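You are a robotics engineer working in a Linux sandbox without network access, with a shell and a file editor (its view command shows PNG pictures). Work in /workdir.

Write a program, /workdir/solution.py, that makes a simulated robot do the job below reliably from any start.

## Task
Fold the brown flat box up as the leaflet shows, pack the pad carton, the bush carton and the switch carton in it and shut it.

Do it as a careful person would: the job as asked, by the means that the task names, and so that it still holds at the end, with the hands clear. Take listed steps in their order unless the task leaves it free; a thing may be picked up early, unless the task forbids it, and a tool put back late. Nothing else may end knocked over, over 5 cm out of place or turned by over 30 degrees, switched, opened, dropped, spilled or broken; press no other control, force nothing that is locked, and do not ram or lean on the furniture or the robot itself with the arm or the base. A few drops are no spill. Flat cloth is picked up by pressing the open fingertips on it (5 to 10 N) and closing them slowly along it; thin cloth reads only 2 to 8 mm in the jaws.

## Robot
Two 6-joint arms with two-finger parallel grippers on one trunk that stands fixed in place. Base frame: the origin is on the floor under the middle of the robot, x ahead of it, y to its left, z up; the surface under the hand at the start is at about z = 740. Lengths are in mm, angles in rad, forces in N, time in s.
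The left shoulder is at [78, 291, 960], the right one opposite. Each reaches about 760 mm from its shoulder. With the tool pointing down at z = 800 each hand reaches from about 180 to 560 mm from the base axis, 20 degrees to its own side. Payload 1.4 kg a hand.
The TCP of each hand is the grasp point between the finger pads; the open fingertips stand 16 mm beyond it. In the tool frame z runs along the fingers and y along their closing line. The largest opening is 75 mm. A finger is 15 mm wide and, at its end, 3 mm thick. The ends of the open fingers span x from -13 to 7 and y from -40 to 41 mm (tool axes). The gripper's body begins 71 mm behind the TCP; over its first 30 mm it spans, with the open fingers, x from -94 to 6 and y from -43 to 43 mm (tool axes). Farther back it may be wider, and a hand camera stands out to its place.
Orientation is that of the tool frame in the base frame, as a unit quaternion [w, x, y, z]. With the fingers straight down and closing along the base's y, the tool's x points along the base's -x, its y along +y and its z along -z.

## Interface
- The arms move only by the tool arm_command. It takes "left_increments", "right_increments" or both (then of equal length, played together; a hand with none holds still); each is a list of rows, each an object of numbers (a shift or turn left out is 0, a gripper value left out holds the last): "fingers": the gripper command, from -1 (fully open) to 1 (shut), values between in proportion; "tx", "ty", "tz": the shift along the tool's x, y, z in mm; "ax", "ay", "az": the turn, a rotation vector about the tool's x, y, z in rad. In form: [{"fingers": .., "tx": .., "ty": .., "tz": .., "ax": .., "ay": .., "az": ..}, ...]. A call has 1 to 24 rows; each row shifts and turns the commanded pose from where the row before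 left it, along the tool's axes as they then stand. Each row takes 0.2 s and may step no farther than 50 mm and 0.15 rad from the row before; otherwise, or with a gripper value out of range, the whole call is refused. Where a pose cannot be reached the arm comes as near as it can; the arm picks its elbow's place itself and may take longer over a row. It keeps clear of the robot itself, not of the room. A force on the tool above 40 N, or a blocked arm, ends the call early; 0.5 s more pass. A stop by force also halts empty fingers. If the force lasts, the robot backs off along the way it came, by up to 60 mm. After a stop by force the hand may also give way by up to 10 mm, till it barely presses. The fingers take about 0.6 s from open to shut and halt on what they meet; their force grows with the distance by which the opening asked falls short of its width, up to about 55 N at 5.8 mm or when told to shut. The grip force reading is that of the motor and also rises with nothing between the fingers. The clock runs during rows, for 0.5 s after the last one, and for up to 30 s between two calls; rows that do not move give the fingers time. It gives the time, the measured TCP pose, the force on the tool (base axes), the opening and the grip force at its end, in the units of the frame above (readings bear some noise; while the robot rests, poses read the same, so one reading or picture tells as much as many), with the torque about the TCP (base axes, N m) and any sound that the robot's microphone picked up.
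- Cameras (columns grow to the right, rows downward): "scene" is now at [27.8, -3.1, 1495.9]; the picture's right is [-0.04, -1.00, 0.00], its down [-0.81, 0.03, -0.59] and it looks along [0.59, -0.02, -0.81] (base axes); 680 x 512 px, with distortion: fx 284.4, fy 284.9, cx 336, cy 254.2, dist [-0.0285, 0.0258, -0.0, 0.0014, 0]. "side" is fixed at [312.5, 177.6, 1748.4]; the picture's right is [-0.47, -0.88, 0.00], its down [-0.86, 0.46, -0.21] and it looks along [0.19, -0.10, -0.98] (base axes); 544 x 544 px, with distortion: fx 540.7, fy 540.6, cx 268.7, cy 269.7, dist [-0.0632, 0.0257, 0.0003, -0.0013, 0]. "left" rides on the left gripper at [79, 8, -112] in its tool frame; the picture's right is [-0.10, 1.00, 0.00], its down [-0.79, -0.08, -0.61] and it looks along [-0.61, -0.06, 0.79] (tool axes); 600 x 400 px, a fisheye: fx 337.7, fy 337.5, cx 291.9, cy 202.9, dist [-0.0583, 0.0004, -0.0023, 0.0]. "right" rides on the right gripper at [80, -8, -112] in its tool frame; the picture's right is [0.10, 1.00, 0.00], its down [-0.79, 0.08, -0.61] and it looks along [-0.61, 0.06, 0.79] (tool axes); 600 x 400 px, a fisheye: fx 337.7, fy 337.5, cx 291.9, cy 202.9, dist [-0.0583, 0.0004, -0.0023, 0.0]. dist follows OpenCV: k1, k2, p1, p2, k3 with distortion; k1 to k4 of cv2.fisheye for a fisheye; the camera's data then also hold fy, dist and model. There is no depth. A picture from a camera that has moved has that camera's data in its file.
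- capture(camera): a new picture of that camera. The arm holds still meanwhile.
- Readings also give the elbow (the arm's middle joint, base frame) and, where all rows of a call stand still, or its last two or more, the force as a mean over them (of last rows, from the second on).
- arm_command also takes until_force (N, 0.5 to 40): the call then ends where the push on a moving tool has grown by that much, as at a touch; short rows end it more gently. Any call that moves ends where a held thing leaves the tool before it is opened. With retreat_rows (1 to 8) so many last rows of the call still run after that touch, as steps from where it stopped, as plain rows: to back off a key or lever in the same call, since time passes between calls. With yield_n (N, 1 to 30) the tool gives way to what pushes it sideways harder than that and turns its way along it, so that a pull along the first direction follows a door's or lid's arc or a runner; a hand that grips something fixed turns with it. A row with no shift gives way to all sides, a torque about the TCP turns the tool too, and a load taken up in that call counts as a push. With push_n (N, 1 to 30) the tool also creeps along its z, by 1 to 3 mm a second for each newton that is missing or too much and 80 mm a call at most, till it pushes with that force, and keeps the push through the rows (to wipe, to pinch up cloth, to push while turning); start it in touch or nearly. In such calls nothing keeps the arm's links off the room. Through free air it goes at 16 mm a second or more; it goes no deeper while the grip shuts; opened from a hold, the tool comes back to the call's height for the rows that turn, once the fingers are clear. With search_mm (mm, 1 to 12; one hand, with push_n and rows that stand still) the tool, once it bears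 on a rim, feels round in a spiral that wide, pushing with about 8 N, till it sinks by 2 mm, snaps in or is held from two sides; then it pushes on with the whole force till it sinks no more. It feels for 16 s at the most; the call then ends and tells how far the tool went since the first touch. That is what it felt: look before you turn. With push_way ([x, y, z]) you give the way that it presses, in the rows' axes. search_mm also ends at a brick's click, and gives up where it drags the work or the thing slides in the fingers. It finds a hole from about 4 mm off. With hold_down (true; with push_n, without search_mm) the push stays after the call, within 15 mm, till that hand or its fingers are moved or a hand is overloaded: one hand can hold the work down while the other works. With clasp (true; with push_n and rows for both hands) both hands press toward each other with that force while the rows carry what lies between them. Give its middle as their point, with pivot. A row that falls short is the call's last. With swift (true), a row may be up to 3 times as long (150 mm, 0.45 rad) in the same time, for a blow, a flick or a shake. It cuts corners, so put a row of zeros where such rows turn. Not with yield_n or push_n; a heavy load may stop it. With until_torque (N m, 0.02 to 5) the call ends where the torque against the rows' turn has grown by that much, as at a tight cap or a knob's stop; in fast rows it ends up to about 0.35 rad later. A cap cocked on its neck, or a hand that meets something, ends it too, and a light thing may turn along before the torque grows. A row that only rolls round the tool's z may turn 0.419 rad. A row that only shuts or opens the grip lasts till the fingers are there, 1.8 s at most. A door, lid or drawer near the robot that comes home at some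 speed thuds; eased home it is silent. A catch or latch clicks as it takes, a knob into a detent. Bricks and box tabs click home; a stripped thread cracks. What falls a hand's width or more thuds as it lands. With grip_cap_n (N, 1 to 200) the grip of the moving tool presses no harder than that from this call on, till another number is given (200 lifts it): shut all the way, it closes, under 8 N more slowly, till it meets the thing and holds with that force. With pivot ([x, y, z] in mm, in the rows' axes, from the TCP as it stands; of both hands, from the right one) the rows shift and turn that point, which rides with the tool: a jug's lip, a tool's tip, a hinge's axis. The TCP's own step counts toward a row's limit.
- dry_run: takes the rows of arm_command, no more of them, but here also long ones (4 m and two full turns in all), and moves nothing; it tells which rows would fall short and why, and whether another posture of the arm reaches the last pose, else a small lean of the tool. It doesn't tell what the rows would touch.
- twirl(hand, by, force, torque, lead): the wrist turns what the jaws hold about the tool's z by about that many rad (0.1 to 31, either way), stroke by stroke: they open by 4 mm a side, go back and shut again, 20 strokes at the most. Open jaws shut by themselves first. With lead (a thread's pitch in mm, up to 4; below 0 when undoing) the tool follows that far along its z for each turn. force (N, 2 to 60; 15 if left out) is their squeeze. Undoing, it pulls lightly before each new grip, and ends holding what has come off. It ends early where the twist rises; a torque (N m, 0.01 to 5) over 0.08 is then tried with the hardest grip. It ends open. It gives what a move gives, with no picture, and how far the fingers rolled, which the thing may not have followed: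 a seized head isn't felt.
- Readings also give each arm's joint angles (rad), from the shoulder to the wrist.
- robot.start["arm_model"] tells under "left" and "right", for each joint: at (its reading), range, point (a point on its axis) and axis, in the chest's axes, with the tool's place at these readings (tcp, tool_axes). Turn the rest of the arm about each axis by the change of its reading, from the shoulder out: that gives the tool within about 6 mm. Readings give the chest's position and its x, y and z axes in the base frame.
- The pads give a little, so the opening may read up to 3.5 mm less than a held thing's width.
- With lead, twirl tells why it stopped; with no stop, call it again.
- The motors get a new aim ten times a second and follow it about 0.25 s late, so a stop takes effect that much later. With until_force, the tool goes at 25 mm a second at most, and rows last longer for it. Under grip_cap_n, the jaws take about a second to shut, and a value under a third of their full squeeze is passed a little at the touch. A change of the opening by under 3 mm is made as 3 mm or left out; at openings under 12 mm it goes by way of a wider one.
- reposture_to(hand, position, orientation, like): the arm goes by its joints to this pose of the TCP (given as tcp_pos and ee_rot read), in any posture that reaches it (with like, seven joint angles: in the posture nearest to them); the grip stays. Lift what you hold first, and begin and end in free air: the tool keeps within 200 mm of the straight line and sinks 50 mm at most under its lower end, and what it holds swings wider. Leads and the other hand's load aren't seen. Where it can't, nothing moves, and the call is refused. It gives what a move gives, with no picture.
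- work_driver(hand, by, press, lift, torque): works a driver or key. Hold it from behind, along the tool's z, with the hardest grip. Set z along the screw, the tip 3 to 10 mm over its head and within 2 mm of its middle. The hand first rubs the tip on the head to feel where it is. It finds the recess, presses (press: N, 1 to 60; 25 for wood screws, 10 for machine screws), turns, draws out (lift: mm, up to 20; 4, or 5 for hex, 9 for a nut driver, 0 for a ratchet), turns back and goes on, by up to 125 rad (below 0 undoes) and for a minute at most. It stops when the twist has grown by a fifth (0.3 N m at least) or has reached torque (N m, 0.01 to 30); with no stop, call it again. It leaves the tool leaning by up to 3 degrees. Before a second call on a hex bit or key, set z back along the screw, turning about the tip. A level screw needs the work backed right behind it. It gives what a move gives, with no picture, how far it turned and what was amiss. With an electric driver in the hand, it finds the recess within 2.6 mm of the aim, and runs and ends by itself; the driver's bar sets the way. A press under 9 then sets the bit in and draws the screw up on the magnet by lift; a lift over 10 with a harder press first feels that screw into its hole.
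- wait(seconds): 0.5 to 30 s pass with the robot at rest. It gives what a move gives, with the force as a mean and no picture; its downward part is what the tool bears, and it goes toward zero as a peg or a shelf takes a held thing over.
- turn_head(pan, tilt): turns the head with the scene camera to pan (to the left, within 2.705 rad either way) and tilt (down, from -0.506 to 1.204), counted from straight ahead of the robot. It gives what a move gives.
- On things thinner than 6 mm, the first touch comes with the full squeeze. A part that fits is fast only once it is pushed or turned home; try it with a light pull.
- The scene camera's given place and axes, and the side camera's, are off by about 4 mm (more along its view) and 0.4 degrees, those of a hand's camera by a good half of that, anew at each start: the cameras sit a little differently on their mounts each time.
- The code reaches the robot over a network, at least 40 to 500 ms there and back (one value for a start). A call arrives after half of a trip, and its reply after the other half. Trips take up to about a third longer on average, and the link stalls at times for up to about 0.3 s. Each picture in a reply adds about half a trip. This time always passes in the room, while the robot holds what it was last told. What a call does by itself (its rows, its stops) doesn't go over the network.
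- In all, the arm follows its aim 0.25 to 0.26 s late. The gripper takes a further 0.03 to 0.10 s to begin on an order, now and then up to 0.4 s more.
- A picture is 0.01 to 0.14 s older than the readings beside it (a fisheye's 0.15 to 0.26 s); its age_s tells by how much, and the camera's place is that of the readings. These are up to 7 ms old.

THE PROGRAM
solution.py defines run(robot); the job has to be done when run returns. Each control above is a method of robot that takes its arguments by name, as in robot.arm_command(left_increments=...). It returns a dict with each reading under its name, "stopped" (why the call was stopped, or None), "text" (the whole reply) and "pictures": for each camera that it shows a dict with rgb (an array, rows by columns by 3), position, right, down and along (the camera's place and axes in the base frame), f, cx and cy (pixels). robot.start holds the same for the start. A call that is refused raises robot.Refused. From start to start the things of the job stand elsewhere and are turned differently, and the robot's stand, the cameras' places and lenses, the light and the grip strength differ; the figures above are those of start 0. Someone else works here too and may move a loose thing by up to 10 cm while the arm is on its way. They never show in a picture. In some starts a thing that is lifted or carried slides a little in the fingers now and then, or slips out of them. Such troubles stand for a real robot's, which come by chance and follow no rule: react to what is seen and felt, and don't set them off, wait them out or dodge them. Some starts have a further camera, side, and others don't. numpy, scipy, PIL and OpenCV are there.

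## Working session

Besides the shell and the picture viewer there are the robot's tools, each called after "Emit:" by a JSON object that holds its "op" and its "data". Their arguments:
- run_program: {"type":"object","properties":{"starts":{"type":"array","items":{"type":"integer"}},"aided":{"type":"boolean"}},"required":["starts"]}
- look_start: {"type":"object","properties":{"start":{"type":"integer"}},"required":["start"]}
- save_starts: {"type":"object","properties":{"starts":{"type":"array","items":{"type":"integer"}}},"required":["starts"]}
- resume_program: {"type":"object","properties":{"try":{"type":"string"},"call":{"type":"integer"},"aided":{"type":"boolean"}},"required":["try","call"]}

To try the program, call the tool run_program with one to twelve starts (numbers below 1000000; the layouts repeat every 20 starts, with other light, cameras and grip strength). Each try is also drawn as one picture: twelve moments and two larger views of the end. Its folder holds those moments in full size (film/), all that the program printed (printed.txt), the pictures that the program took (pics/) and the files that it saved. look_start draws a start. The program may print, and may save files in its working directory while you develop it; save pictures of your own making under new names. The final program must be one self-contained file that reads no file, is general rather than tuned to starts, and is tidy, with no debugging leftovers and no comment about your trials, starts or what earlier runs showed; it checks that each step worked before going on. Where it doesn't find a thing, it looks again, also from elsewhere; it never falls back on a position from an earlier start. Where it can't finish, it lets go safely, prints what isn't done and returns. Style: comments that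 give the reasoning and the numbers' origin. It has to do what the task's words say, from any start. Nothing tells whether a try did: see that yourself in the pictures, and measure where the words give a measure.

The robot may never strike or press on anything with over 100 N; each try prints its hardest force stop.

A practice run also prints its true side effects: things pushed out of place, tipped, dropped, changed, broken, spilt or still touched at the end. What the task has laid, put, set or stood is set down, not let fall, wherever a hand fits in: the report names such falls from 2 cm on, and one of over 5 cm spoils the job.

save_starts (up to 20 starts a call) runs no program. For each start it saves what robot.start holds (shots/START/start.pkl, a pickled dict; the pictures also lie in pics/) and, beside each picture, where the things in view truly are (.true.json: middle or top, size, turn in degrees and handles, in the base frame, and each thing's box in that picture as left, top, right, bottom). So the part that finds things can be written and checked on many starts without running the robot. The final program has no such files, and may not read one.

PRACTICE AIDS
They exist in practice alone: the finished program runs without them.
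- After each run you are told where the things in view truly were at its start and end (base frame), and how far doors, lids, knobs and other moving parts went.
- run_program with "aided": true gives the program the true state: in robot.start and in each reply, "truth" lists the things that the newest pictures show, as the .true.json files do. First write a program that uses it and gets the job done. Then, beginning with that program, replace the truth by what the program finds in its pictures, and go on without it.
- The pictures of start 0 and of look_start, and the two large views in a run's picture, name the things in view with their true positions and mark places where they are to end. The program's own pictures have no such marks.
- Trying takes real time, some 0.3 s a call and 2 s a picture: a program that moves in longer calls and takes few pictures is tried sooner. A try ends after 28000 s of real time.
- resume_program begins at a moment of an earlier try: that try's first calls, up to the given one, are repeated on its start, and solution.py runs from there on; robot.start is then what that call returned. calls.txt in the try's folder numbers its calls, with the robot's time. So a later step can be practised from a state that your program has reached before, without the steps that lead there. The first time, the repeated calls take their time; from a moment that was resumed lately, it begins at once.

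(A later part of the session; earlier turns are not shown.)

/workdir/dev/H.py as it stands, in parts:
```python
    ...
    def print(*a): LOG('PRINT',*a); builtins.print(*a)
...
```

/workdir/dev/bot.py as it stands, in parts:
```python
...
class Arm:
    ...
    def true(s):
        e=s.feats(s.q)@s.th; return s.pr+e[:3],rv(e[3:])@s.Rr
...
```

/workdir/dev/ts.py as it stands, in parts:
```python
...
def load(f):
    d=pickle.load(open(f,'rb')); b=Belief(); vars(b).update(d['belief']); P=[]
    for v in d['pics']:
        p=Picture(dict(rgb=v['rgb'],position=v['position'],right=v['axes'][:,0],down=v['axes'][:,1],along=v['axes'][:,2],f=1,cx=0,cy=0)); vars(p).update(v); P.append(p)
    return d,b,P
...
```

```bash
cd /workdir; cat src/j_pack.py src/k_shut.py; cat dev/H.py; cat dev/sum.sh dev/last.sh; cat /tmp/e.py
```

```text
# ---------------------------------------------------------------- the cartons

# The cartons' places along the box. Between them and to the walls is room for an opened finger.
SLOTS = {"pad": 0, "bush": -58, "switch": 58}


def locate(cell, name):
    """A carton's place and turn, from the head, else from the hands held over the bench."""
    for at in (PARKED, WIDE):
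        cell.park(at=at)
        place = find_carton(cell.survey(), name)
        if place is not None:
            return place
    for arm, y in itertools.product(cell.arms, (450, 250)):
        cell.go(arm, arm.above(vec(380, y * arm.side, 960), opening=75))
        picture = cell.picture(arm)
        cell.belief.observe(picture)
        cell.park(arm)
        place = find_carton(picture, name)
        if place is not None:
            return place
    raise Trouble(f"the {name} carton is not in view")


def plan_grasp(arm, name, place, goal, yaws, slants):
    """The least tilted hand that reaches a carton both at its place and, at one of the yaws, at goal.

    Gives the tool's axes at both. Beyond the pitches here the hand's body or camera meets the bench.
    """
    at, tilts = vec(*place[:2], TABLE + 4), itertools.product((0, -10, 10, -20, 20, -30, -40), slants)
    for pitch, slant in sorted(tilts, key=lambda tilt: abs(tilt[0]) + 2 * abs(tilt[1])):
        for sign in (1, -1):
            along = rot(UP * place[2]) @ AHEAD * sign
            axes = rot(along * slant * DEG) @ hand_axes(-UP, along, pitch)
            if arm.margin(at, axes) > 0.12:
                for yaw in yaws:
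                    turned = rot(UP * (yaw - place[2])) @ axes
                    if arm.margin(goal, turned) > 0.12:
                        return axes, turned
    return None


def carry_carton(cell, arm, name, place, goal, yaws, height, slants=(0,)):
    """Takes a carton by its long faces and sets it down at goal, lifted by height on the way."""
    width = CARTONS[name][1]
    # The hand looks from right above. If the carton is elsewhere by then, it follows and looks again.
    for _ in range(4):
        grasp = plan_grasp(arm, name, place, goal, yaws, slants)
        if grasp is None:
            raise Trouble(f"the {name} carton is out of reach")
        take = Step(vec(*place[:2], TABLE + 4), grasp[0], opening=75)
        cell.go(arm, arm.off(take, UP * 130), arm.off(take, UP * 60))
        picture = cell.picture(arm)
        cell.belief.observe(picture)
        before, place = place, find_carton(picture, name, place)
        if place is None:
            raise Trouble(f"the {name} carton is not under the hand")
        turn = wrap(2 * (place[2] - before[2])) / 2
        place[2] = before[2] + turn
        if np.linalg.norm(place[:2] - before[:2]) < 25 and abs(turn) < 15 * DEG:
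            break
    take = Step(vec(*place[:2], TABLE + 4), rot(UP * turn) @ grasp[0], speed=60)
    put = Step(goal + UP * 4.5, grasp[1], speed=60)
    cell.go(arm, arm.off(take, UP * 28, opening=min(75, width + 30), speed=150), take)
    cell.grip(arm, take, 20, width - 8)
    cell.go(arm, arm.off(take, UP * 15, speed=60), arm.off(take, UP * height, speed=150),
            arm.off(put, UP * height, speed=180), arm.off(put, UP * min(height, 55), speed=150))
    if arm.opening < width - 8:
        raise Trouble(f"the {name} carton slipped out of the fingers")
    cell.go(arm, replace(put, at=put.at + UP * 6), replace(put, force=-UP, speed=20))
    cell.go(arm, *[replace(put, opening=width + 10)] * 3, arm.off(put, UP * 60, speed=80), arm.off(put, UP * 200))


def nearer_arm(cell, place):
    return cell.left if place[1] > 0 else cell.right


def slot(cell, name):
    """Where a carton goes in the box, and the two yaws at which it lies across the box there."""
    yaw = cell.belief.mean[2]
    return cell.at(SLOTS[name] * cell.mirror, 3, CARD), (yaw + 90 * DEG, yaw - 90 * DEG)


def set_aside(cell, name, place, taken):
    """Moves a carton to the nearest free bench that an upright hand reaches well."""
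    arm = nearer_arm(cell, place)
    cell.park(at=WIDE)
    view = View(cell.survey(), TABLE)
    way = np.linalg.norm(view.places - place[:2], axis=-1)
    bench = cv2.morphologyEx((view.bench | view.card | (way < 60)).astype("u1"), cv2.MORPH_CLOSE, np.ones((3, 3)))
    clear = cv2.distanceTransform(bench, cv2.DIST_L2, 5) * view.step
    apart = cv2.distanceTransform(1 - view.mask(taken), cv2.DIST_L2, 5) * view.step
    reach = np.linalg.norm(view.places - arm.foot[:2], axis=-1)
    # Room is worth far more than a short way. With 60 mm of bench and 80 to other things it is enough.
    room = np.minimum(np.minimum(clear - 60, apart - 80), 0)
    merit = np.where((reach > 250) & (reach < 450), 20 * room - way, -np.inf)
    goal = vec(*view.places[np.unravel_index(merit.argmax(), merit.shape)], TABLE)
    yaws = place[2] + vec(0, 30, -30, 60, -60) * DEG
    carry_carton(cell, arm, name, place, goal, yaws, 35, (0, 8, -8, 16, -16, 24, -24))
    cell.park(arm)
    return goal


def outline_at(place):
    return [vec(*place[:2], TABLE) + np.c_[outline, np.zeros(len(outline))] @ rot(UP * place[2]).T
            for _, outline in OUTLINES]


def clear_bench(cell):
    """Sets those cartons aside that lie within 65 mm of the blank's ways."""
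    stops = [cell.belief.mean[:3], *work_places(cell).values()]
    ways = [np.vstack(outline_at(a) + outline_at(b)) for a, b in zip(stops, stops[1:])]
    hulls = [cv2.convexHull(way[:, :2].astype("f4")) for way in ways]
    cell.park(at=WIDE)
    picture = cell.survey()
    places = {name: find_carton(picture, name) for name in CARTONS}
    places = {name: locate(cell, name) if place is None else place for name, place in places.items()}
    for name, place in places.items():
        if max(cv2.pointPolygonTest(hull, place[:2].tolist(), True) for hull in hulls) > -65:
            others = [footprint(other, places[other]) for other in places if other != name]
            places[name] = set_aside(cell, name, place, ways + others)


def footprint(name, place):
    corners = np.array([(x, y, 0) for x in (-0.5, 0.5) for y in (-0.5, 0.5)]) * CARTONS[name]
    return corners @ rot(UP * place[2]).T + (*place[:2], TABLE)


def is_packed(cell, name, place):
    """Whether the carton lies within the walls, with 8 mm to the sides, where the wings go in."""
    corners = (footprint(name, place) - cell.at(0, 0)) @ rot(UP * cell.belief.mean[2])
    return bool((np.abs(corners[:, :2]) < (90, 58)).all())


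def pack(cell, name):
    place = locate(cell, name)
    if is_packed(cell, name, place):
        return
    arm = nearer_arm(cell, place)
    # A slanted hand would hold the carton tilted, so one that lies too far out is first fetched in.
    if plan_grasp(arm, name, place, *slot(cell, name), (0,)) is None:
        picture = cell.survey()
        others = [(other, find_carton(picture, other)) for other in CARTONS if other != name]
        set_aside(cell, name, place, cell.belief.shape().panels() + [footprint(*o) for o in others if o[1] is not None])
        place = locate(cell, name)
    # The front arm only has to clear the 54 mm wall, the back arm the open lid.
    top = max(corners[:, 2].max() for corners in cell.belief.shape().panels()) - TABLE
    carry_carton(cell, arm, name, place, *slot(cell, name), 70 if arm is cell.front else top + 15)
    if not is_packed(cell, name, locate(cell, name)):
        raise Trouble(f"the {name} carton does not lie in its place")


# ---------------------------------------------------------------- shutting the lid

class Shutting(Lid):
    """The two hands' poses while the lid is shut.

    The back wall springs outward. Unless it stands square while the wings go in, they catch on
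    its ears, so the back hand pushes the lid close to their common crease and not at its end.
    """

    def on_lid(self, back, lid, length, slant, opening, push=0.0, gap=0.0):
        """The back hand's inner fingertip on the lid, so far from the back wall."""
        axes, normal = self.hand(slant), self.way(lid + 90)
        return Step(self.along(back, lid, length) - (CARD + gap) * normal, axes,
                    self.fingertip(axes, opening, False), opening, push * normal, 100)

    def on_both(self, push=0.0, inward=0.0):
        """Its outer fingertip also on the back wall, with the lid at 148 degrees."""
        span = self.at(42, 87) - self.on_lid(87, 148, 52, 0, 0).at
        step = self.on_lid(87, 148, 52, np.arctan2(-span[2], span @ self.way()) / DEG, np.linalg.norm(span), push)
        return replace(step, force=step.force - inward * self.way())

    def fence(self, y, z, slant, force=0.0):
        """The front hand's shut fingers, which keep the light box from sliding away."""
        return Step(self.cell.at(0, y, z), self.hand(-slant), TIP, 0, force * self.way(), 80)

    def on_end(self, lid, flap, push=0.0, inward=0.0, gap=0.0, fork=None, speed=60):
        """The front hand's upper fingertip on the lid's end and its lower one on the flap.

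        fork gives the hand's slant and opening instead, where the lower finger is to stay off.
        """
        upper = self.along(89, lid, 111) - (CARD / 2 + gap) * self.way(lid + 90)
        span = upper - (self.along(89, lid) + 25 * self.way(lid + flap) - CARD / 2 * self.way(lid + flap + 90))
        slant, opening = fork or (np.arctan2(span[2], span @ self.way()) / DEG, np.linalg.norm(span))
        axes = self.hand(-slant)
        return Step(upper, axes, self.fingertip(axes, opening), opening,
                    push * self.way(lid + 90) + inward * self.way(), speed)


def shut_lid(cell):
    front, back, lid = cell.front, cell.back, Shutting(cell)

    def both(back_steps, front_steps):
        count = max(len(back_steps), len(front_steps))
        cell.move({arm: steps + steps[-1:] * (count - len(steps))
                   for arm, steps in ((back, back_steps), (front, front_steps))})

    cell.park()
    cell.survey()
    start = lid.angles()[:2]
    under = lid.on_lid(*start, 27, 60, 0, gap=22)
    both([Step(under.at + lid.plane(150, 110), lid.hand(35), opening=0, speed=FAST)],
         [replace(lid.fence(-110, 100, 30), speed=FAST)])
    cell.look(front)
    under = lid.on_lid(*start, 27, 60, 0, gap=22)
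    both([replace(under, at=under.at + lid.plane(70, 20)), under], [lid.fence(-95, 70, 30), lid.fence(-76, 25, 38)])
    # Back wall, lid, place on the lid, slant, opening and push: the lid's crease gives more than the wall's.
    rows = [(*start, 27, 60, 0, 0), (40, 70, 27, 52, 0, 0.8), (55, 88, 27, 42, 0, 1.2), (70, 106, 25, 36, 0, 1.8),
            (82, 120, 23, 34, 40, 2.3), (90, 130, 23, 34, 60, 2.7), (90, 140, 30, 34, 75, 3), (89, 147, 42, 34, 75, 2.7)]
    for row in rows:
        if row[1] >= start[1]:
            both([lid.on_lid(*row)], [lid.fence(-75, 25, 38, min(row[-1], 2))])
    both([replace(lid.on_both(1.2), speed=40)], [lid.fence(-75, 25, 38, 1)])
    cell.go(front, lid.fence(-90, 30, 38), replace(lid.fence(-125, 110, 25), speed=150),
            lid.on_end(150, 70, gap=25, fork=(20, 60), speed=150), lid.on_end(153, 70, 1.5, fork=(20, 60)))
    # At 158 degrees the flap's edge is just above the front wall. It is bent in behind it and led down.
    both([lid.on_both(0, 1)], [lid.on_end(158, 72, 1.8, fork=(20, 50))])
    both([lid.on_both(0, 2.5), lid.on_both(0, 4.5)], [lid.on_end(158, 85, 1.8, 1.5), lid.on_end(158, 106, 1.8, 3.5)])
    cell.go(front, lid.on_end(162, 106, 1.8, 3.5, speed=30), lid.on_end(166, 103, 2, 3.5, speed=30))
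    both([lid.on_both(0, 2.5), lid.on_both(0, 1)],
         [lid.on_end(166, 90, 2.5, 2, fork=(15, 36)), lid.on_end(167, 90, 2.5, fork=(0, 50))])
    for angle, push in ((174, 3), (180, 4), (180, 10)):
        cell.go(front, lid.on_end(angle, 90, push, fork=(0, 50), speed=30))
    cell.pause(5)
    cell.go(back, lid.on_both(), back.off(lid.on_both(), lid.plane(50, 90)))
    cell.go(front, *[lid.on_end(180, 90, gap=gap, fork=(0, 50), speed=speed) for gap, speed in ((0, 30), (10, 10), (130, 100))])
    lid.expect(88, 178, 266)
    cell.park()
    cell.survey()


# harness for the final source: logs truth against belief, checkpoints each step, resumes
SRC='/workdir/src'
exec(open('/workdir/dev/h.py').read())
def caller():
    f=sys._getframe(2); n=[]
    while f and len(n)<1:
        if f.f_code.co_name not in('go','move','_mv','each','both','grip','park','<lambda>','fit','look','<listcomp>','to','_ft'): n.append('%s:%d'%(f.f_code.co_name,f.f_lineno))
        f=f.f_back
    return n[0]
def errs(c):
    r=c.robot; t=r.T.get('brown flat box'); o=''
    if t and 'brown flat box' in r.fresh: o='dbox %s %.1f'%(c.belief.mean[:2]-t['centre'][:2],wrap(c.belief.mean[2]-t['yaw']*DEG)/DEG)
    return o+''.join(' %s:%.0f/%.0f'%(nm(k),c.belief.angle(k),v) for k,v in r.angles().items() if abs(c.belief.angle(k)-v)>2.5)
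def things(c):
    r=c.robot; o=''; seen=vars(r).setdefault('cs',{})
    for n in CARTONS:
        t=r.T.get(n+' carton')
        if t:
            v=np.r_[t['centre'],t['yaw'],t.get('tilt',0)]
            if n not in seen or np.abs(seen[n]-v).max()>3: seen[n]=v; o+=' %s%s'%(n,v.round().astype(int).tolist())
    return o
_move,_obs,_attempt,_find,_scan=Cell.move,Belief.observe,attempt,find_carton,Belief.scan
def _mv(c,paths,*a,**k):
    try: _move(c,paths,*a,**k)
    finally:
        B=rot(UP*c.belief.mean[2]); o=''
        for arm,st in paths.items():
            s=st[-1]; e=(arm.where(TIP if s.point is None else s.point)-s.at)@B
            o+=' %s e%s o%.0f F%s'%('fb'[arm is c.back],e.round().astype(int).tolist(),arm.opening,(arm.felt@B).round().astype(int).tolist())
        LOG(caller()+o.replace(', ',','),c.robot.say()+things(c))
def _ft(b,pic,*a):
    r=_obs(b,pic,*a); LOG('   fit p%d'%CELL.robot.pics,r,errs(CELL)); return r
def _sc(b,pic,ranges):
    _scan(b,pic,ranges); LOG('   scan',{nm(k):(round(b.angle(k)),CELL.robot.T.get('brown flat box '+{v:n for n,v in SHORT.items()}[k],{}).get('now')) for k in ranges})
def find_carton(pic,name,*a,**k):
    p=_find(pic,name,*a,**k); t=CELL.robot.T.get(name+' carton')
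    LOG('   find',name,None if p is None else '%s %.0f'%(p[:2]-t['centre'][:2],wrap(2*(p[2]-t['yaw']*DEG))/2/DEG) if t else p); return p
_pic=Cell.picture
def _p(c,arm=None): c.robot.pics=c.robot.n+1; return _pic(c,arm)
if 'Off' not in globals(): Cell.move,Belief.observe,Belief.scan,Cell.picture=_mv,_ft,_sc,_p
_sights=Cell.sights
def _si(c,creases):
    pics=_sights(c,creases); r=c.robot
    pickle.dump(dict(pics=[{k:v for k,v in vars(p).items() if k not in('light','brown','hidden')} for p in pics],belief=plain(c.belief),creases=creases,angles={k:r.T['brown flat box '+n].get('now',0) for n,k in SHORT.items() if 'brown flat box '+n in r.T},box=r.box(),index=c.index),open('sight%03d.pkl'%r.n,'wb'))
    return pics
if 'Off' not in globals(): Cell.sights=_si
def key(rep): return '%.1f_%d'%(rep['t'],round(1000*sum(rep['left_joint angles']+rep['right_joint angles'])))
def run(robot):
    global CELL,print
    import builtins,traceback
    def print(*a): LOG('PRINT',*a); builtins.print(*a)
    spy=Spy(robot); spy.pics=0; first=0; spy.t=0
    if globals().get('FROM'):
        CELL=c=restore(spy,FROM); first=c.index; LOG('from',FROM)
        vars(c).update({k:v for k,v in vars(Cell(Spy(type('R',(),dict(start=pickle.load(open('/workdir/shots/13/start.pkl','rb')),Refused=0))))).items() if k not in vars(c)})
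    else: CELL=c=Cell(spy)
    t0=time.time()
    try:
        for i,(what,work,doubts) in enumerate(job(c)):
            if i<first: continue
            c.index=i; LOG('==',i,what,'call',spy.n,'t',spy.t,'real %.0f'%(time.time()-t0))
            if i: checkpoint(c,'ck%d'%i)
            if i==globals().get('STOP'): return
            if not attempt(c,what,work,doubts): LOG('FAILED',what); c.back_off(); break
        c.picture(); spy.told={}; spy.lb=''; spy.cs={}; LOG('END',spy.say(),things(c),'t',spy.t,'real %.0f'%(time.time()-t0))
    except Exception: LOG('CRASH',traceback.format_exc()[-900:])
def checkpoint(c,name):
    pickle.dump(dict(n=c.robot.n,cell=plain(c),refs={},belief=plain(c.belief),left=plain(c.left),right=plain(c.right)),open(name+'.pkl','wb'))
# usage: sum.sh n : summary of the last n runs
for d in $(ls -d /workdir/runs/* | tail -${1:-1}); do echo "$(basename $d)"; grep -E "^(PRINT|FAILED|END|CRASH|[A-Za-z]*Error)|   ! " $d/log.txt | grep -v "click" | cut -c1-${W:-230}; done
d=$(ls -d /workdir/runs/* | tail -1); echo $d; cut -c1-${W:-170} $d/log.txt
def sub(p,a,b,n=1):
    s=open(p).read(); assert s.count(a)>=1,(p,a); open(p,'w').write(s.replace(a,b) if n==0 else s.replace(a,b,n))
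def cut(p,a,b,new):
    s=open(p).read(); i=s.index(a); j=s.index(b,i) if b else len(s); open(p,'w').write(s[:i]+new+s[j:])
```

```bash
cd /workdir; cat dev/h.py; cat dev/y4.py; cat solution.py; ls runs | tail -20; grep -n "^def " dev/s2.py
```

```text
# dev harness: logging, truth, checkpoints
import glob, pickle, json, sys, time, os
for _f in sorted(glob.glob(''+globals().get('SRC','/workdir/dev/src_old')+'/*.py')): exec(compile(open(_f).read(),_f,'exec'))
np.set_printoptions(suppress=True,precision=1,linewidth=200)
_log=open('log.txt','w')
def LOG(*a): _log.write(' '.join(map(str,a))+'\n'); _log.flush()
SHORT={'front wall':'front','wall top':'top','inner wall':'inner','back wall':'back','lid':'lid','lid flap':'flap','right side':('side',1),'left side':('side',-1),'right lid wing':('wing',1),'left lid wing':('wing',-1),
 'right back ear':('ear',1,1),'right front ear':('ear',1,-1),'left back ear':('ear',-1,1),'left front ear':('ear',-1,-1)}
def nm(k): return k if isinstance(k,str) else k[0][0]+''.join('+-'[s<0] for s in k[1:])
class Spy:
    def __init__(s,r): s.r=r; s.start=r.start; s.Refused=r.Refused; s.n=0; s.last=r.start; s.T={}; s.told={}; s.note(r.start)
    def note(s,rep):
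        s.last=rep; s.t=rep.get('t',vars(s).get('t',0))
        for t in rep.get('truth',[]): s.T[t['name']]=t
        s.fresh={t['name'] for t in rep.get('truth',[])}
    def __getattr__(s,k):
        f=getattr(s.r,k)
        def g(**kw):
            s.n+=1; rep=f(**kw)
            if k!='dry_run':
                s.note(rep)
                for l in rep['text'].split('\n'):
                    if any(w in l for w in('sound','short','stopped','reach','click','hear','thud')) and 'held thing' not in l: LOG('   !',s.n,l[:70 if 'held thing' in l else 200])
            return rep
        return g
    def angles(s): return {k:s.T['brown flat box '+n].get('now',0) for n,k in SHORT.items() if 'brown flat box '+n in s.fresh}
    def box(s):
        t=s.T.get('brown flat box'); return None if t is None else vec(*t['centre'][:2],t['yaw'])
    def say(s):
        t=s.T.get('brown flat box',{}); b='box %s %s t%s '%([int(v) for v in t['centre']],t['yaw'],t['tilt']) if t else ''; b,s.lb=(b if b!=vars(s).get('lb') else ''),b
        return ('#%d '%s.n)+b+' '.join('%s=%.0f'%(nm(k),v) for k,v in s.angles().items() if abs(v-s.told.get(k,0))>1.5 and not s.told.update({k:v}))
def plain(o): return {k:v for k,v in vars(o).items() if not isinstance(v,(Belief,Arm,Spy,Cell)) and k not in('arms','robot','step') and not callable(v)}
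def checkpoint(c,name):
    d=dict(n=c.robot.n,cell=plain(c),refs={k:v.name for k,v in vars(c).items() if isinstance(v,Arm)},belief=plain(c.belief),left=plain(c.left),right=plain(c.right))
    pickle.dump(d,open(name+'.pkl','wb')); LOG('CHECKPOINT',name,'call',c.robot.n,'t',c.robot.last.get('t'))
def restore(robot,path,cls=None):
    d=pickle.load(open('/workdir/runs/'+path+'.pkl','rb')); c=object.__new__(cls or Cell); vars(c).update(d['cell']); c.robot=robot; robot.n=d['n']
    c.belief=Belief(); vars(c.belief).update(d['belief'])
    for h in('left','right'):
        a=object.__new__(Arm); vars(a).update(d[h]); a.belief=c.belief; setattr(c,h,a)
    c.arms=(c.left,c.right)
    for k,v in d['refs'].items(): setattr(c,k,getattr(c,v))
    return c
def overlay(pic,shape):
    im=pic.rgb.copy()
    for u in silhouette(shape,pic)[2]:
        if np.abs(u).max()<2000: cv2.circle(im,(int(round(u[0])),int(round(u[1]))),1,(255,0,0),-1)
    return im
def save(name,im): cv2.imwrite(name+'.png',im[...,::-1])
def guarded(fn,c):
    import traceback
    try: fn(c)
    except (Exception,SystemExit): LOG(traceback.format_exc()[-400:])
exec(open('/workdir/dev/H.py').read())
D=[]
_rd=Cell.read
def rd(c,rep):
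    _rd(c,rep)
    for a in c.arms: D.append(dict(n=c.robot.n,arm=a.name,stop=rep['stopped'],cq=a.commanded_joints,q=a.joints,cmd=a.command,read=a.reading,w=np.r_[a.felt,a.felt_torque],J=a.chain(a.joints)[3],force=a.force,heading=a.heading,wait=getattr(c,'w',0)))
    pickle.dump(D,open('D.pkl','wb'))
Cell.read=rd
def run(robot):
    global CELL
    spy=Spy(robot); spy.pics=0; CELL=c=cell=restore(spy,'089_start19/ck8'); guarded(body,c)
def body(cell):
    c=cell; a=c.left; Cell.move=_move; rng=np.random.default_rng(0)
    LOG(c.robot.dry_run(left_increments=[dict(tz=10)])['text'][:400]); LOG(c.robot.dry_run(left_increments=[dict(tx=-900)])['text'][:500])
    def wander(n):
        for k in range(n):
            c.move({a:[a.above(vec(rng.uniform(280,450),a.side*rng.uniform(150,350),rng.uniform(870,950)),rng.uniform(-5,25),rng.uniform(-40,40))] for a in c.arms})
            c.w=1; c.pause(.5); c.w=0
    wander(8)
    for a in c.arms:
        x,y,z,w=Rotation.from_matrix(a.command[1]).as_quat()
        r=c.robot.reposture_to(hand=a.name,position=a.command[0].tolist(),orientation=[w,x,y,z],like=c.robot.last[a.name+'_joint angles']); c.read(r); LOG(r['text'][:150],r['t'])
    wander(8); c.park()
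    arm,crease=c.front,Crease(c,0,-71.5,(0,-1))
    bring(c,work_places(c)['front'])
    hold=Hold(c,c.back,(0,30),c.back.easy_axes(c.at(0,30),22,-62),0)
    start=flick(c,crease,crease.hand(6),40,105.5,4,(6,14,24,32,40,48,55),hold)-3
    checkpoint(c,'flicked'); LOG('flicked',c.robot.n,start,c.robot.say())
exec(open('/workdir/dev/y4.py').read())
080_start13
081_start13
082_start13
083_start13
084_start13
085_start13
086_start13
087_start11
087_start13
087_start19
088_start19
089_start0
089_start11
089_start13
089_start19
089_start8
090_start8
091_start8
092_start8
093_start19
4:def sync(c,*ks):
7:def bel(c): return 'belief %s '%np.r_[c.belief.mean[:2],c.belief.mean[2]/DEG]+' '.join('%s=%.0f'%(nm(k),c.belief.angle(k)) for k in CREASES if abs(c.belief.angle(k))>2)
8:def stance(a,yaw,pitch):
10:def hover(c,a,at,axes,op=0,pt=TIP):
12:def press(c,a,at,axes,force,pt=TIP): c.go(a,Step(at,axes,pt,speed=30),Step(at,axes,pt,force=-UP*force,speed=60)); return at,axes
13:def low_pt(axes,op,side):
16:def sweep(c,a,f,axes,pt,ts,where,force,extra=0.,tol=3,log=True):
26:def stand(c,R,x,y,yaw,pitch,op=50):
28:def bear(c,R,h,force=17,side=ZERO):
30:def leave(c,R,h):
32:def overfold(c,L,f,axes,pt,top,r=30):
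36:def ear(c,a,sx,sy,top=157,pitch=-30,quiet=True,lean=12,log=True):
53:def flick(c,L,f,axes,op,r,H,ts,holder,rest,log=True):
63:def roll(c,L,f,cam,log=True):
83:def comply(a,pt):
95:def roll(c,L,f,cam,t0,log=True):
119:def raise_side(c,L,f,axes,pt,t0,top):
128:def side(c,sx,top=154):
138:def roll2(c,L,f,cam,log=True):
151:def polar(f,p):
153:def overfold(c,L,f,axes,pt,top,r=33,hold=0,log=True,start=85):
166:def servo(c,L,f,axes,pt,t,at,force,x,gain=(.7,.7,.5),log=True):
171:def flick(c,L,f,axes,op,r,H,ts,holder,rest,log=True):
185:def overfold(c,L,f,axes,pt,top,hold=12,log=True):
195:def side(c,sx,top=148):
206:def raise_side(c,L,f,axes,pt,t0,top,log=True):
222:def reach_margin(a,at,axes,pt=TIP):
224:def ear(c,a,sx,sy,top=158,lean=1,r=41,log=True):
252:def roll(c,L,f,cam,t0,log=True):
```

```bash
cd /workdir; grep -n "roll_front\|^==" runs/089_start19/log.txt | cut -c1-220 | tail -50
```

```text
276:roll_front:134 f e[-2,2,-2] o38 F[-2,0,7] #283 front=83 top=93 inner=12
277:roll_front:136 f e[0,2,-3] o45 F[-2,-2,4] #284 front=91 inner=8
278:roll_front:136 f e[0,2,-2] o41 F[-1,-2,3] #285 top=98 inner=14
279:roll_front:136 f e[0,-1,-1] o31 F[2,-7,6] #286 box [369, 1, 741] -179.0 t0 inner=31
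280:roll_front:136 b e[3,0,-2] o0 F[0,-2,20] #288 box [369, 2, 741] -179.0 t0 inner=34
281:roll_front:136 f e[1,2,-1] o33 F[0,-7,7] #289 
282:roll_front:136 f e[1,2,-1] o33 F[0,-7,7] #289 
283:roll_front:136 b e[4,-1,-1] o0 F[0,0,20] #291 box [367, 3, 741] -179.0 t0 inner=44 e--=90
284:roll_front:136 f e[2,1,0] o30 F[3,-9,3] #292 
285:roll_front:136 f e[2,1,0] o30 F[3,-9,3] #292 
286:roll_front:138 f e[1,2,1] o30 F[3,-8,1] #293 inner=52
287:roll_front:138 f e[1,3,2] o31 F[3,-6,1] #294 inner=57
288:roll_front:138 b e[5,-1,-1] o0 F[-2,-1,20] #296 box [367, 2, 741] -179.0 t0 top=84 inner=77
289:roll_front:138 f e[0,4,4] o26 F[1,-5,4] #297 inner=75 e--=92
290:roll_front:138 f e[0,4,4] o26 F[1,-5,4] #297 
291:roll_front:138 b e[3,-3,0] o0 F[0,-1,19] #299 box [367, 1, 741] -180.0 t0 top=76 inner=91
292:roll_front:138 f e[-1,6,6] o21 F[-1,-4,2] #300 
293:roll_front:138 f e[-1,6,6] o21 F[-1,-4,2] #300 
294:roll_front:138 b e[3,-1,-1] o0 F[-1,-1,20] #302 box [367, 1, 742] -180.0 t0 top=69 inner=110 e+-=91
295:roll_front:138 f e[-1,5,5] o14 F[-2,-1,4] #303 box [367, 1, 741] -180.0 t0 
296:roll_front:138 f e[-1,5,5] o14 F[-2,-1,4] #303 
297:roll_front:138 b e[3,-2,0] o0 F[0,-2,19] #305 box [368, 2, 743] -180.0 t1 inner=103 e--=90
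298:roll_front:138 f e[-2,5,7] o14 F[-1,-5,8] #306 box [368, 1, 741] -180.0 t0 
299:roll_front:138 f e[-2,5,7] o14 F[-1,-5,8] #306 
300:roll_front:138 f e[-1,3,6] o11 F[0,-5,9] #307 inner=106
301:roll_front:138 f e[0,4,-4] o15 F[2,-6,5] #308 top=72 inner=98
302:roll_front:138 f e[-1,3,-5] o17 F[0,-4,4] #309 top=70
303:roll_front:139 f e[2,-2,-8] o30 F[-1,1,-1] #310 front=52 top=56 inner=61 e--=88
326:roll_front:130 f e[1,-1,-5] o12 F[-1,1,1] #331 
327:roll_front:131 f e[-1,9,-1] o4 F[2,-1,-1] #332 
328:roll_front:134 f e[-1,11,-2] o4 F[3,-1,0] #333 
329:roll_front:134 f e[0,10,-5] o44 F[-3,2,0] #334 
330:roll_front:134 f e[1,4,-1] o47 F[0,-1,8] #335 top=58
331:roll_front:134 f e[0,-3,11] o44 F[1,-5,17] #336 front=51 top=67 inner=53
332:roll_front:134 f e[-1,-5,19] o39 F[1,-8,26] #337 top=78 inner=41
333:roll_front:136 f e[2,-12,24] o45 F[2,-17,30] #338 front=48 top=84 inner=34 e--=96
334:roll_front:136 f e[2,-11,25] o42 F[3,-15,25] #339 e+-=103 e--=103
335:roll_front:136 f e[2,-11,25] o39 F[2,-13,24] #340 e+-=105 e--=105
336:roll_front:136 f e[2,-11,24] o34 F[2,-11,21] #341 front=50 e+-=107 e--=107
337:roll_front:136 f e[2,-8,25] o30 F[1,-10,18] #342 top=73 inner=47 e+-=109 e--=109
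338:roll_front:138 f e[2,-4,26] o30 F[2,-7,13] #343 front=52 top=71 inner=49
339:roll_front:138 f e[2,0,25] o33 F[2,-6,10] #344 e+-=106 e--=106
340:roll_front:138 f e[2,0,25] o28 F[-2,0,11] #345 front=50 inner=51 e+-=102 e--=101
341:roll_front:138 f e[1,-3,23] o22 F[0,-4,8] #346 front=41 e+-=98 e--=90
342:roll_front:138 f e[1,-9,18] o17 F[0,-3,6] #347 front=26 top=72 inner=56 e--=87
343:roll_front:138 f e[1,-18,3] o14 F[-3,-3,5] #348 front=-0 top=75 inner=70
344:roll_front:138 f e[2,-23,6] o13 F[-3,-4,10] #349 top=68
345:roll_front:138 f e[-2,15,-11] o15 F[2,-1,1] #350 front=17 top=57 inner=64 s-=88 e--=93
346:roll_front:138 f e[-2,15,-12] o16 F[0,0,1] #351 
347:roll_front:139 f e[2,1,-8] o30 F[0,0,-1] #352 front=15 top=54 inner=60
```

```bash
cd /workdir; sed -n 255,277p runs/089_start19/log.txt | cut -c1-200; sed -n 252,300p dev/s2.py; cut -c1-200 runs/069_start13/log.txt | tail -40
```

```text
press:91 b e[2,-2,0] o0 F[0,0,20] #262 box [369, 2, 741] -179.0 t0 
lift:138 f e[3,2,1] o40 F[2,-4,-1] #263 
lift:142 f e[3,2,-1] o40 F[0,-5,-3] #264 
lift:142 f e[4,2,1] o40 F[1,-6,-2] #265 front=3 top=1
lift:150 f e[5,1,-1] o40 F[-3,2,-2] #266 front=1
flick:164 f e[2,0,2] o40 F[-1,-1,5] #267 
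lift:138 f e[2,2,1] o40 F[0,-6,-1] #268 
lift:142 f e[2,2,1] o40 F[-1,-6,-2] #269 front=5 inner=2
lift:142 f e[2,3,-1] o40 F[0,-5,-2] #270 front=10 top=6 inner=5
lift:142 f e[3,3,-2] o40 F[1,-4,-1] #271 front=15 top=10 inner=9
lift:142 f e[3,3,-2] o40 F[1,-4,0] #272 front=23
lift:142 f e[3,2,-4] o40 F[1,-5,-1] #273 front=29
lift:142 f e[3,2,-2] o40 F[1,-4,0] #274 front=38
lift:142 f e[3,0,-5] o40 F[1,-4,1] #275 front=44
lift:150 f e[5,0,1] o40 F[-1,1,0] #276 front=18 top=1 inner=1
roll_front:130 f e[1,1,1] o4 F[1,0,1] #277 
roll_front:131 f e[0,0,1] o4 F[2,-2,0] #278 front=74 top=7 inner=6
roll_front:134 f e[-1,3,3] o4 F[-1,-1,0] #279 front=89
roll_front:134 f e[-1,5,5] o44 F[-2,-3,3] #280 front=91 top=13 inner=11
roll_front:134 f e[-1,5,8] o47 F[1,-2,6] #281 top=26 inner=14
roll_front:134 f e[-3,8,7] o44 F[0,1,6] #282 top=50
roll_front:134 f e[-2,2,-2] o38 F[-2,0,7] #283 front=83 top=93 inner=12
roll_front:136 f e[0,2,-3] o45 F[-2,-2,4] #284 front=91 inner=8
def roll(c,L,f,cam,t0,log=True):
    def S(u,z,lean,op,Fu=0,Fz=0,speed=100,side=-1):
        axes=f.axes(lean,cam); return Step(f.hinge+u*f.out+z*UP,axes,vec(0,side*np.sign(axes[:,1]@f.out)*op/2,15),op,Fu*f.out+Fz*UP,speed)
    def O(z,lean,op,Fu,Fz): return S(1.5,z,lean,op,Fu,Fz,60,1)
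    def E(t,d,F,gap=0):
        return S(106*np.cos(t*DEG)-d*np.sin(20*DEG)+8+gap,106*np.sin(t*DEG)-d*np.cos(20*DEG),20,4,-F*np.sin(t*DEG),F*np.cos(t*DEG))
    c.go(L,S(112,80,10,40),E(t0+20,22,0,30),E(t0,22,0,10))
    T=Track(c,L,f,log)
    def go(*s,**k): T(*s,n=1,**k); T.x=T.x*(0,0,0)
    go(E(t0,22,0),E(35,22,.8),E(50,22,1.3),E(65,22,1.5),E(80,22,1.6),S(0,84,20,4,-2))
    go(S(-10,84,25,44,-3,-1),S(-20,75,30,46,-3,-3))
    go(S(-24,63,35,44,-1,-5))
    go(S(-23,52,35,38,0,-8))
    def C(lean,op,Fu,Fz,d=31):
        st=S(1.5,52.5,lean,op,Fu,Fz,60,1); st.point=st.point-vec(0,0,d); return st
    go(O(24,37,45,-3,-7),O(24,30,42,-3,-6),O(24,23,39,-4,-5))
    go(O(23,12,34,-5,-4))
    go(O(22,0,29,-6,-3))
    go(C(-8,30,-5,-1))
    go(C(-15,32,-4,0))
    go(C(-15,26,-4,0))
    go(C(-15,21,-4,0))
    go(C(-15,15,-4,0))
    go(C(-8,12,-4,-2))
    go(C(0,9,-4,-4))
    go(C(0,13,-4,-5))
    go(C(0,16,-4,-5))
    st=S(10,21,0,30,side=1); go(st,st)
    go(S(10,90,0,30,side=1))
   [ 0. 84.] lag [ 1.8 -3.  -0.8] x [0. 0.] op 3.9 F [ 3. -0.] #195 box [369, 2, 741] 180.0 t0 front=88 top=7 inner=6 s+=85 s-=84 e++=82 e+-=89 e-+=82 e--=89
   [-20.  75.] lag [ 2.5 -3.1 -3.9] x [0. 0.] op 45.6 F [2. 5.] #196 front=91 top=27 inner=13 e+-=96 e--=94
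   [-24.  63.] lag [ 6.  -1.5 -5.3] x [0. 0.] op 43.4 F [-0.  7.] #197 top=51 e+-=94
   [-23.  52.] lag [ 3.8 -1.4  2.1] x [0. 0.] op 38.9 F [-1.  8.] #198 front=83 top=93 s+=90 s-=90 e+-=89 e--=89
   [ 2. 24.] lag [ 1.7 -2.8  0.7] x [0. 0.] op 38.6 F [5. 5.] #199 front=90 top=98 inner=17
   [ 2. 23.] lag [ 0.6 -2.8 -0.1] x [0. 0.] op 33.6 F [7. 5.] #200 inner=32
   [ 2. 22.] lag [-1.3 -3.5 -1.4] x [0. 0.] op 28.6 F [12.  3.] #203 box [368, 4, 741] 180.0 t0 inner=46
   [ 2. 52.] lag [-0.3 -2.5 -2.1] x [0. 0.] op 28.3 F [10.  3.] #204 inner=53
   [ 2. 52.] lag [ 0.3 -1.6 -2.1] x [0. 0.] op 31.1 F [8. 1.] #205 inner=58
   [ 2. 52.] lag [ 2.2 -1.1 -1.8] x [0. 0.] op 28.3 F [3. 3.] #206 top=93 inner=66 e+-=92 e--=92
   [ 2. 52.] lag [ 2.6 -0.9 -3.4] x [0. 0.] op 22.7 F [ 7. -0.] #207 box [368, 3, 742] 180.0 t1 top=78 inner=87
   [ 2. 52.] lag [ 2.8 -0.4 -3.1] x [0. 0.] op 17.1 F [ 5. -0.] #208 box [369, 3, 742] 180.0 t0 top=69 inner=104
   [ 2. 52.] lag [ 2.4 -0.3 -4.5] x [0. 0.] op 9.5 F [12.  6.] #211 box [369, 3, 743] 179.0 t2 top=76 back=2 e+-=90 e--=90
   ! 212 heard: click, click
   [ 2. 52.] lag [ 1.4  0.2 -0.2] x [0. 0.] op 9.5 F [1. 7.] #212 box [370, 2, 741] 179.0 t0 top=80 inner=101 back=0
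   [ 2. 52.] lag [0.9 1.1 4.2] x [0. 0.] op 12.9 F [5. 3.] #213 inner=99
   [ 2. 52.] lag [1.  0.1 7.9] x [0. 0.] op 16.2 F [5. 3.] #214 top=81
   [10. 21.] lag [ 0.2 -3.9 10.9] x [0. 0.] op 30.2 F [ 1. -0.] #215 
   [10. 90.] lag [ 1.2 -1.7  6.9] x [0. 0.] op 30.2 F [-0. -2.] #216 
CHECKPOINT front call 219 t None
#219 box [367, 0, 742] 179.0 t0 
```

```bash
cd /workdir; ls start0/pics; ls pics | head -50; python3 - <<'E'
import json
d=json.load(open('/workdir/shots/13/pics/000_scene.true.json')) if __import__('os').path.exists('/workdir/shots/13/pics/000_scene.true.json') else None
print(str(d)[:3000])
E
```

```text
000_left.json
000_left.png
000_right.json
000_right.png
000_scene.json
000_scene.png
000_side.json
000_side.png
leaf0.png
m.png
m2.png
ortho.png
rect.png
scenes0.png
scenes1.png
{'time_s': 0.0, 'things': [{'name': 'brown flat box', 'centre': [374.0, 34.0, 741.0], 'size': [203.0, 143.0, 3.0], 'yaw': 172.0, 'tilt': 0, 'foot_top_z': [740.0, 743.0], 'box': [277, 239, 348, 321]}, {'name': 'pad carton', 'centre': [377.0, 341.0, 748.0], 'size': [74.0, 54.0, 17.0], 'yaw': -11.0, 'tilt': 0, 'foot_top_z': [740.0, 757.0], 'box': [166, 262, 202, 297]}, {'name': 'brown flat box inside', 'top': [374.0, 32.0, 743.0], 'size': [176.0, 106.0], 'yaw': 172.0}, {'name': 'bush carton', 'centre': [601.0, -307.0, 750.0], 'size': [60.0, 32.0, 20.0], 'yaw': 54.0, 'tilt': 0, 'foot_top_z': [740.0, 760.0]}, {'name': 'switch carton', 'centre': [410.0, -372.0, 751.0], 'size': [64.0, 30.0, 22.0], 'yaw': -56.0, 'tilt': 0, 'foot_top_z': [740.0, 762.0], 'box': [467, 247, 497, 269]}, {'name': 'brown flat box lid flap', 'centre': [335.0, -240.0, 741.0], 'handles': [[333.0, -254.0, 741.0]], 'moves': 'turns', 'axis': [-0.99, 0.14, 0.0], 'pivot': [338.0, -219.0, 741.0], 'now': 0.0, 'shut_open':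 [90.0, 0.0], 'box': [423, 253, 444, 325]}, {'name': 'brown flat box lid', 'centre': [348.0, -153.0, 741.0], 'moves': 'turns', 'axis': [-0.99, 0.14, 0.0], 'pivot': [357.0, -87.0, 741.0], 'now': -0.0, 'shut_open': [90.0, 0.0], 'box': [365, 246, 425, 328]}, {'name': 'brown flat box right side', 'centre': [248.0, 52.0, 741.0], 'moves': 'turns', 'axis': [0.14, 0.99, 0.0], 'pivot': [274.0, 48.0, 741.0], 'now': 0.0, 'shut_open': [90.0, 0.0], 'box': [274, 315, 340, 344]}, {'name': 'brown flat box right lid wing', 'centre': [232.0, -140.0, 741.0], 'handles': [[215.0, -150.0, 741.0]], 'moves': 'turns', 'axis': [0.14, 0.99, 0.0], 'pivot': [252.0, -140.0, 741.0], 'now': 0.0, 'shut_open': [90.0, 0.0], 'box': [367, 321, 421, 346]}, {'name': 'brown flat box right front ear', 'centre': [262.0, 148.0, 741.0], 'handles': [[269.0, 170.0, 741.0]], 'moves': 'turns', 'axis': [0.99, -0.14, 0.0], 'pivot': [257.0, 119.0, 741.0], 'now': -0.0, 'shut_open': [90.0, 0.0], 'box': [249, 313, 279, 337]}, {'name': 'brown flat box left lid wing', 'centre': [462.0, -173.0, 741.0], 'handles': [[476.0, -187.0, 741.0]], 'moves': 'turns', 'axis': [-0.14, -0.99, 0.0], 'pivot': [444.0, -167.0, 741.0], 'now': 0.0, 'shut_open': [90.0, 0.0], 'box': [371, 234, 420, 251]}, {'name': 'brown flat box right back ear', 'centre': [235.0, -44.0, 741.0], 'handles': [[236.0, -66.0, 741.0]], 'moves': 'turns', 'axis': [-0.99, 0.14, 0.0], 'pivot': [238.0, -16.0, 741.0], 'now': 0.0, 'shut_open': [90.0, 0.0], 'box': [338, 322, 365, 345]}, {'name': 'brown flat box back wall', 'centre': [360.0, -62.0, 741.0], 'moves': 'turns', 'axis': [-0.99, 0.14, 0.0], 'pivot': [364.0, -37.0, 741.0], 'now': -0.0, 'shut_open': [90.0, 0.0], 'box': [341, 243, 370, 324]}, {'name': 'brown flat box front wall', 'centre': [388.0, 130.0, 741.0], 'moves':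 'turns', 'axis': [0.99, -0.14, 0.0], 'pivot': [384.0, 105.0, 741.0], 'now': -0.0, 'shut_open': [90.0, 0.0], 'box': [254, 257, 289, 316]}, {'name': 'brown flat box wall top', 'centre': [392.0, 159.0, 741.
```

```bash
cd /workdir; grep -l "click" runs/*/log.txt; for d in 071 072 073 074 075; do echo == $d; grep -n -B3 -A1 "click" runs/${d}_*/log.txt | cut -c1-200 | head -14; done; grep -n "top=\|inner=" runs/07[1-5]*/log.txt | cut -c1-190 | tail -30
```

```text
runs/069_start13/log.txt
runs/074_start13/log.txt
runs/075_start13/log.txt
== 071
== 072
== 073
== 074
20-CHECKPOINT front call 228 t None
21-lifted #231 box [361, 3, 754] 179.0 t8 s+=91 [355.0, -272.0, 789.0]
22-under #233 box [364, 12, 751] 179.0 t7  [ 355.2 -259.6  751.1] [359.0, -262.0, 788.0]
23:   ! 235 heard: click, click
24-down #235 box [364, 7, 742] 179.0 t0 lid=8 [ 353.5 -261.5  758.7] [358.0, -263.0, 793.0]
== 075
1-   at [-0.1 -2.3 -0.3] op 2.2 F [ 2. -0.  0.] #236 box [383, 8, 779] -165.0 t32 front=90 top=80 inner=101 lid=-2 flap=5 s-=90 e+-=90 e-+=90 e--=90
2:   ! 237 heard: click, click
3-   half [ 3.4 -2.3  4. ] op 2.0 F [ 3. -2.  1.] #239 box [388, -5, 743] -165.0 t1 lid=13 flap=-2
runs/071_start13/log.txt:1:(157, 234) belief [366.4   2.5 179.7] front=90 top=81 inner=98 s+=92 e++=81 e+-=90 s-=88 e-+=83 e--=90 #221 box [367, 0, 742] 179.0 t0 front=90 top=81 inner=98 e++
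runs/071_start13/log.txt:9:(154, 234) belief [411.7  80.8 150.4] front=90 top=82 inner=99 s+=90 e++=81 e+-=90 s-=90 e-+=81 e--=90 #235 box [413, 80, 741] 150.0 t0 
runs/072_start13/log.txt:1:(172, 246) belief [366.2   2.5 179.7] front=90 top=81 inner=98 s+=92 e++=81 e+-=83 s-=88 e-+=81 e--=83 #221 box [367, 0, 742] 179.0 t0 front=90 top=81 inner=98 e++
runs/073_start13/log.txt:1:(167, 245) belief [366.2   2.5 179.7] front=90 top=81 inner=98 s+=92 e++=81 e+-=83 s-=88 e-+=81 e--=83 #221 box [367, 0, 742] 179.0 t0 front=90 top=81 inner=98 e++
runs/074_start13/log.txt:19:(141, 239) belief [363.4   3.9 178.6] front=90 top=78 inner=101 s+=92 e++=92 e+-=90 s-=88 e-+=88 e--=90 #228 box [362, 3, 741] 178.0 t0 front=90 top=78 inner=101 
runs/074_start13/log.txt:25:((15, 5), (25, 10), (40, 13)) #237 box [364, 7, 742] 179.0 t1 top=80 lid=15 flap=4 [-3.6 -3.  -0.5]
runs/074_start13/log.txt:29:(100, 203) belief [410.1  76.9 150.6] front=90 top=82 inner=98 back=31 lid=3 s+=91 e++=92 e+-=90 s-=90 e-+=90 e--=90 #244 box [412, 75, 741] 150.0 t0 top=82 inner
runs/075_start13/log.txt:1:   at [-0.1 -2.3 -0.3] op 2.2 F [ 2. -0.  0.] #236 box [383, 8, 779] -165.0 t32 front=90 top=80 inner=101 lid=-2 flap=5 s-=90 e+-=90 e-+=90 e--=90
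runs/075_start13/log.txt:7:(137, 243) belief [386.   99.1 159.6] front=90 top=81 inner=99 back=36 lid=32 s+=91 e++=92 e+-=90 s-=90 e-+=90 e--=90 #251 box [388, 98, 742] 159.0 t0 top=81 inner
runs/075_start13/log.txt:17:(121, 209) belief [397.3   0.  198.6] front=90 top=82 inner=99 back=34 lid=32 s+=91 w+=84 e++=92 e+-=90 s-=90 w-=81 e-+=90 e--=90 #267 box [395, -1, 742] -162.0 t
runs/075_start13/log.txt:22:(153, 237) belief [397.1  -0.2 198.4] front=90 top=82 inner=99 back=24 lid=24 flap=69 s+=91 w+=84 e++=92 e+-=90 s-=90 w-=82 e-+=90 e--=90 #278 back=24
```

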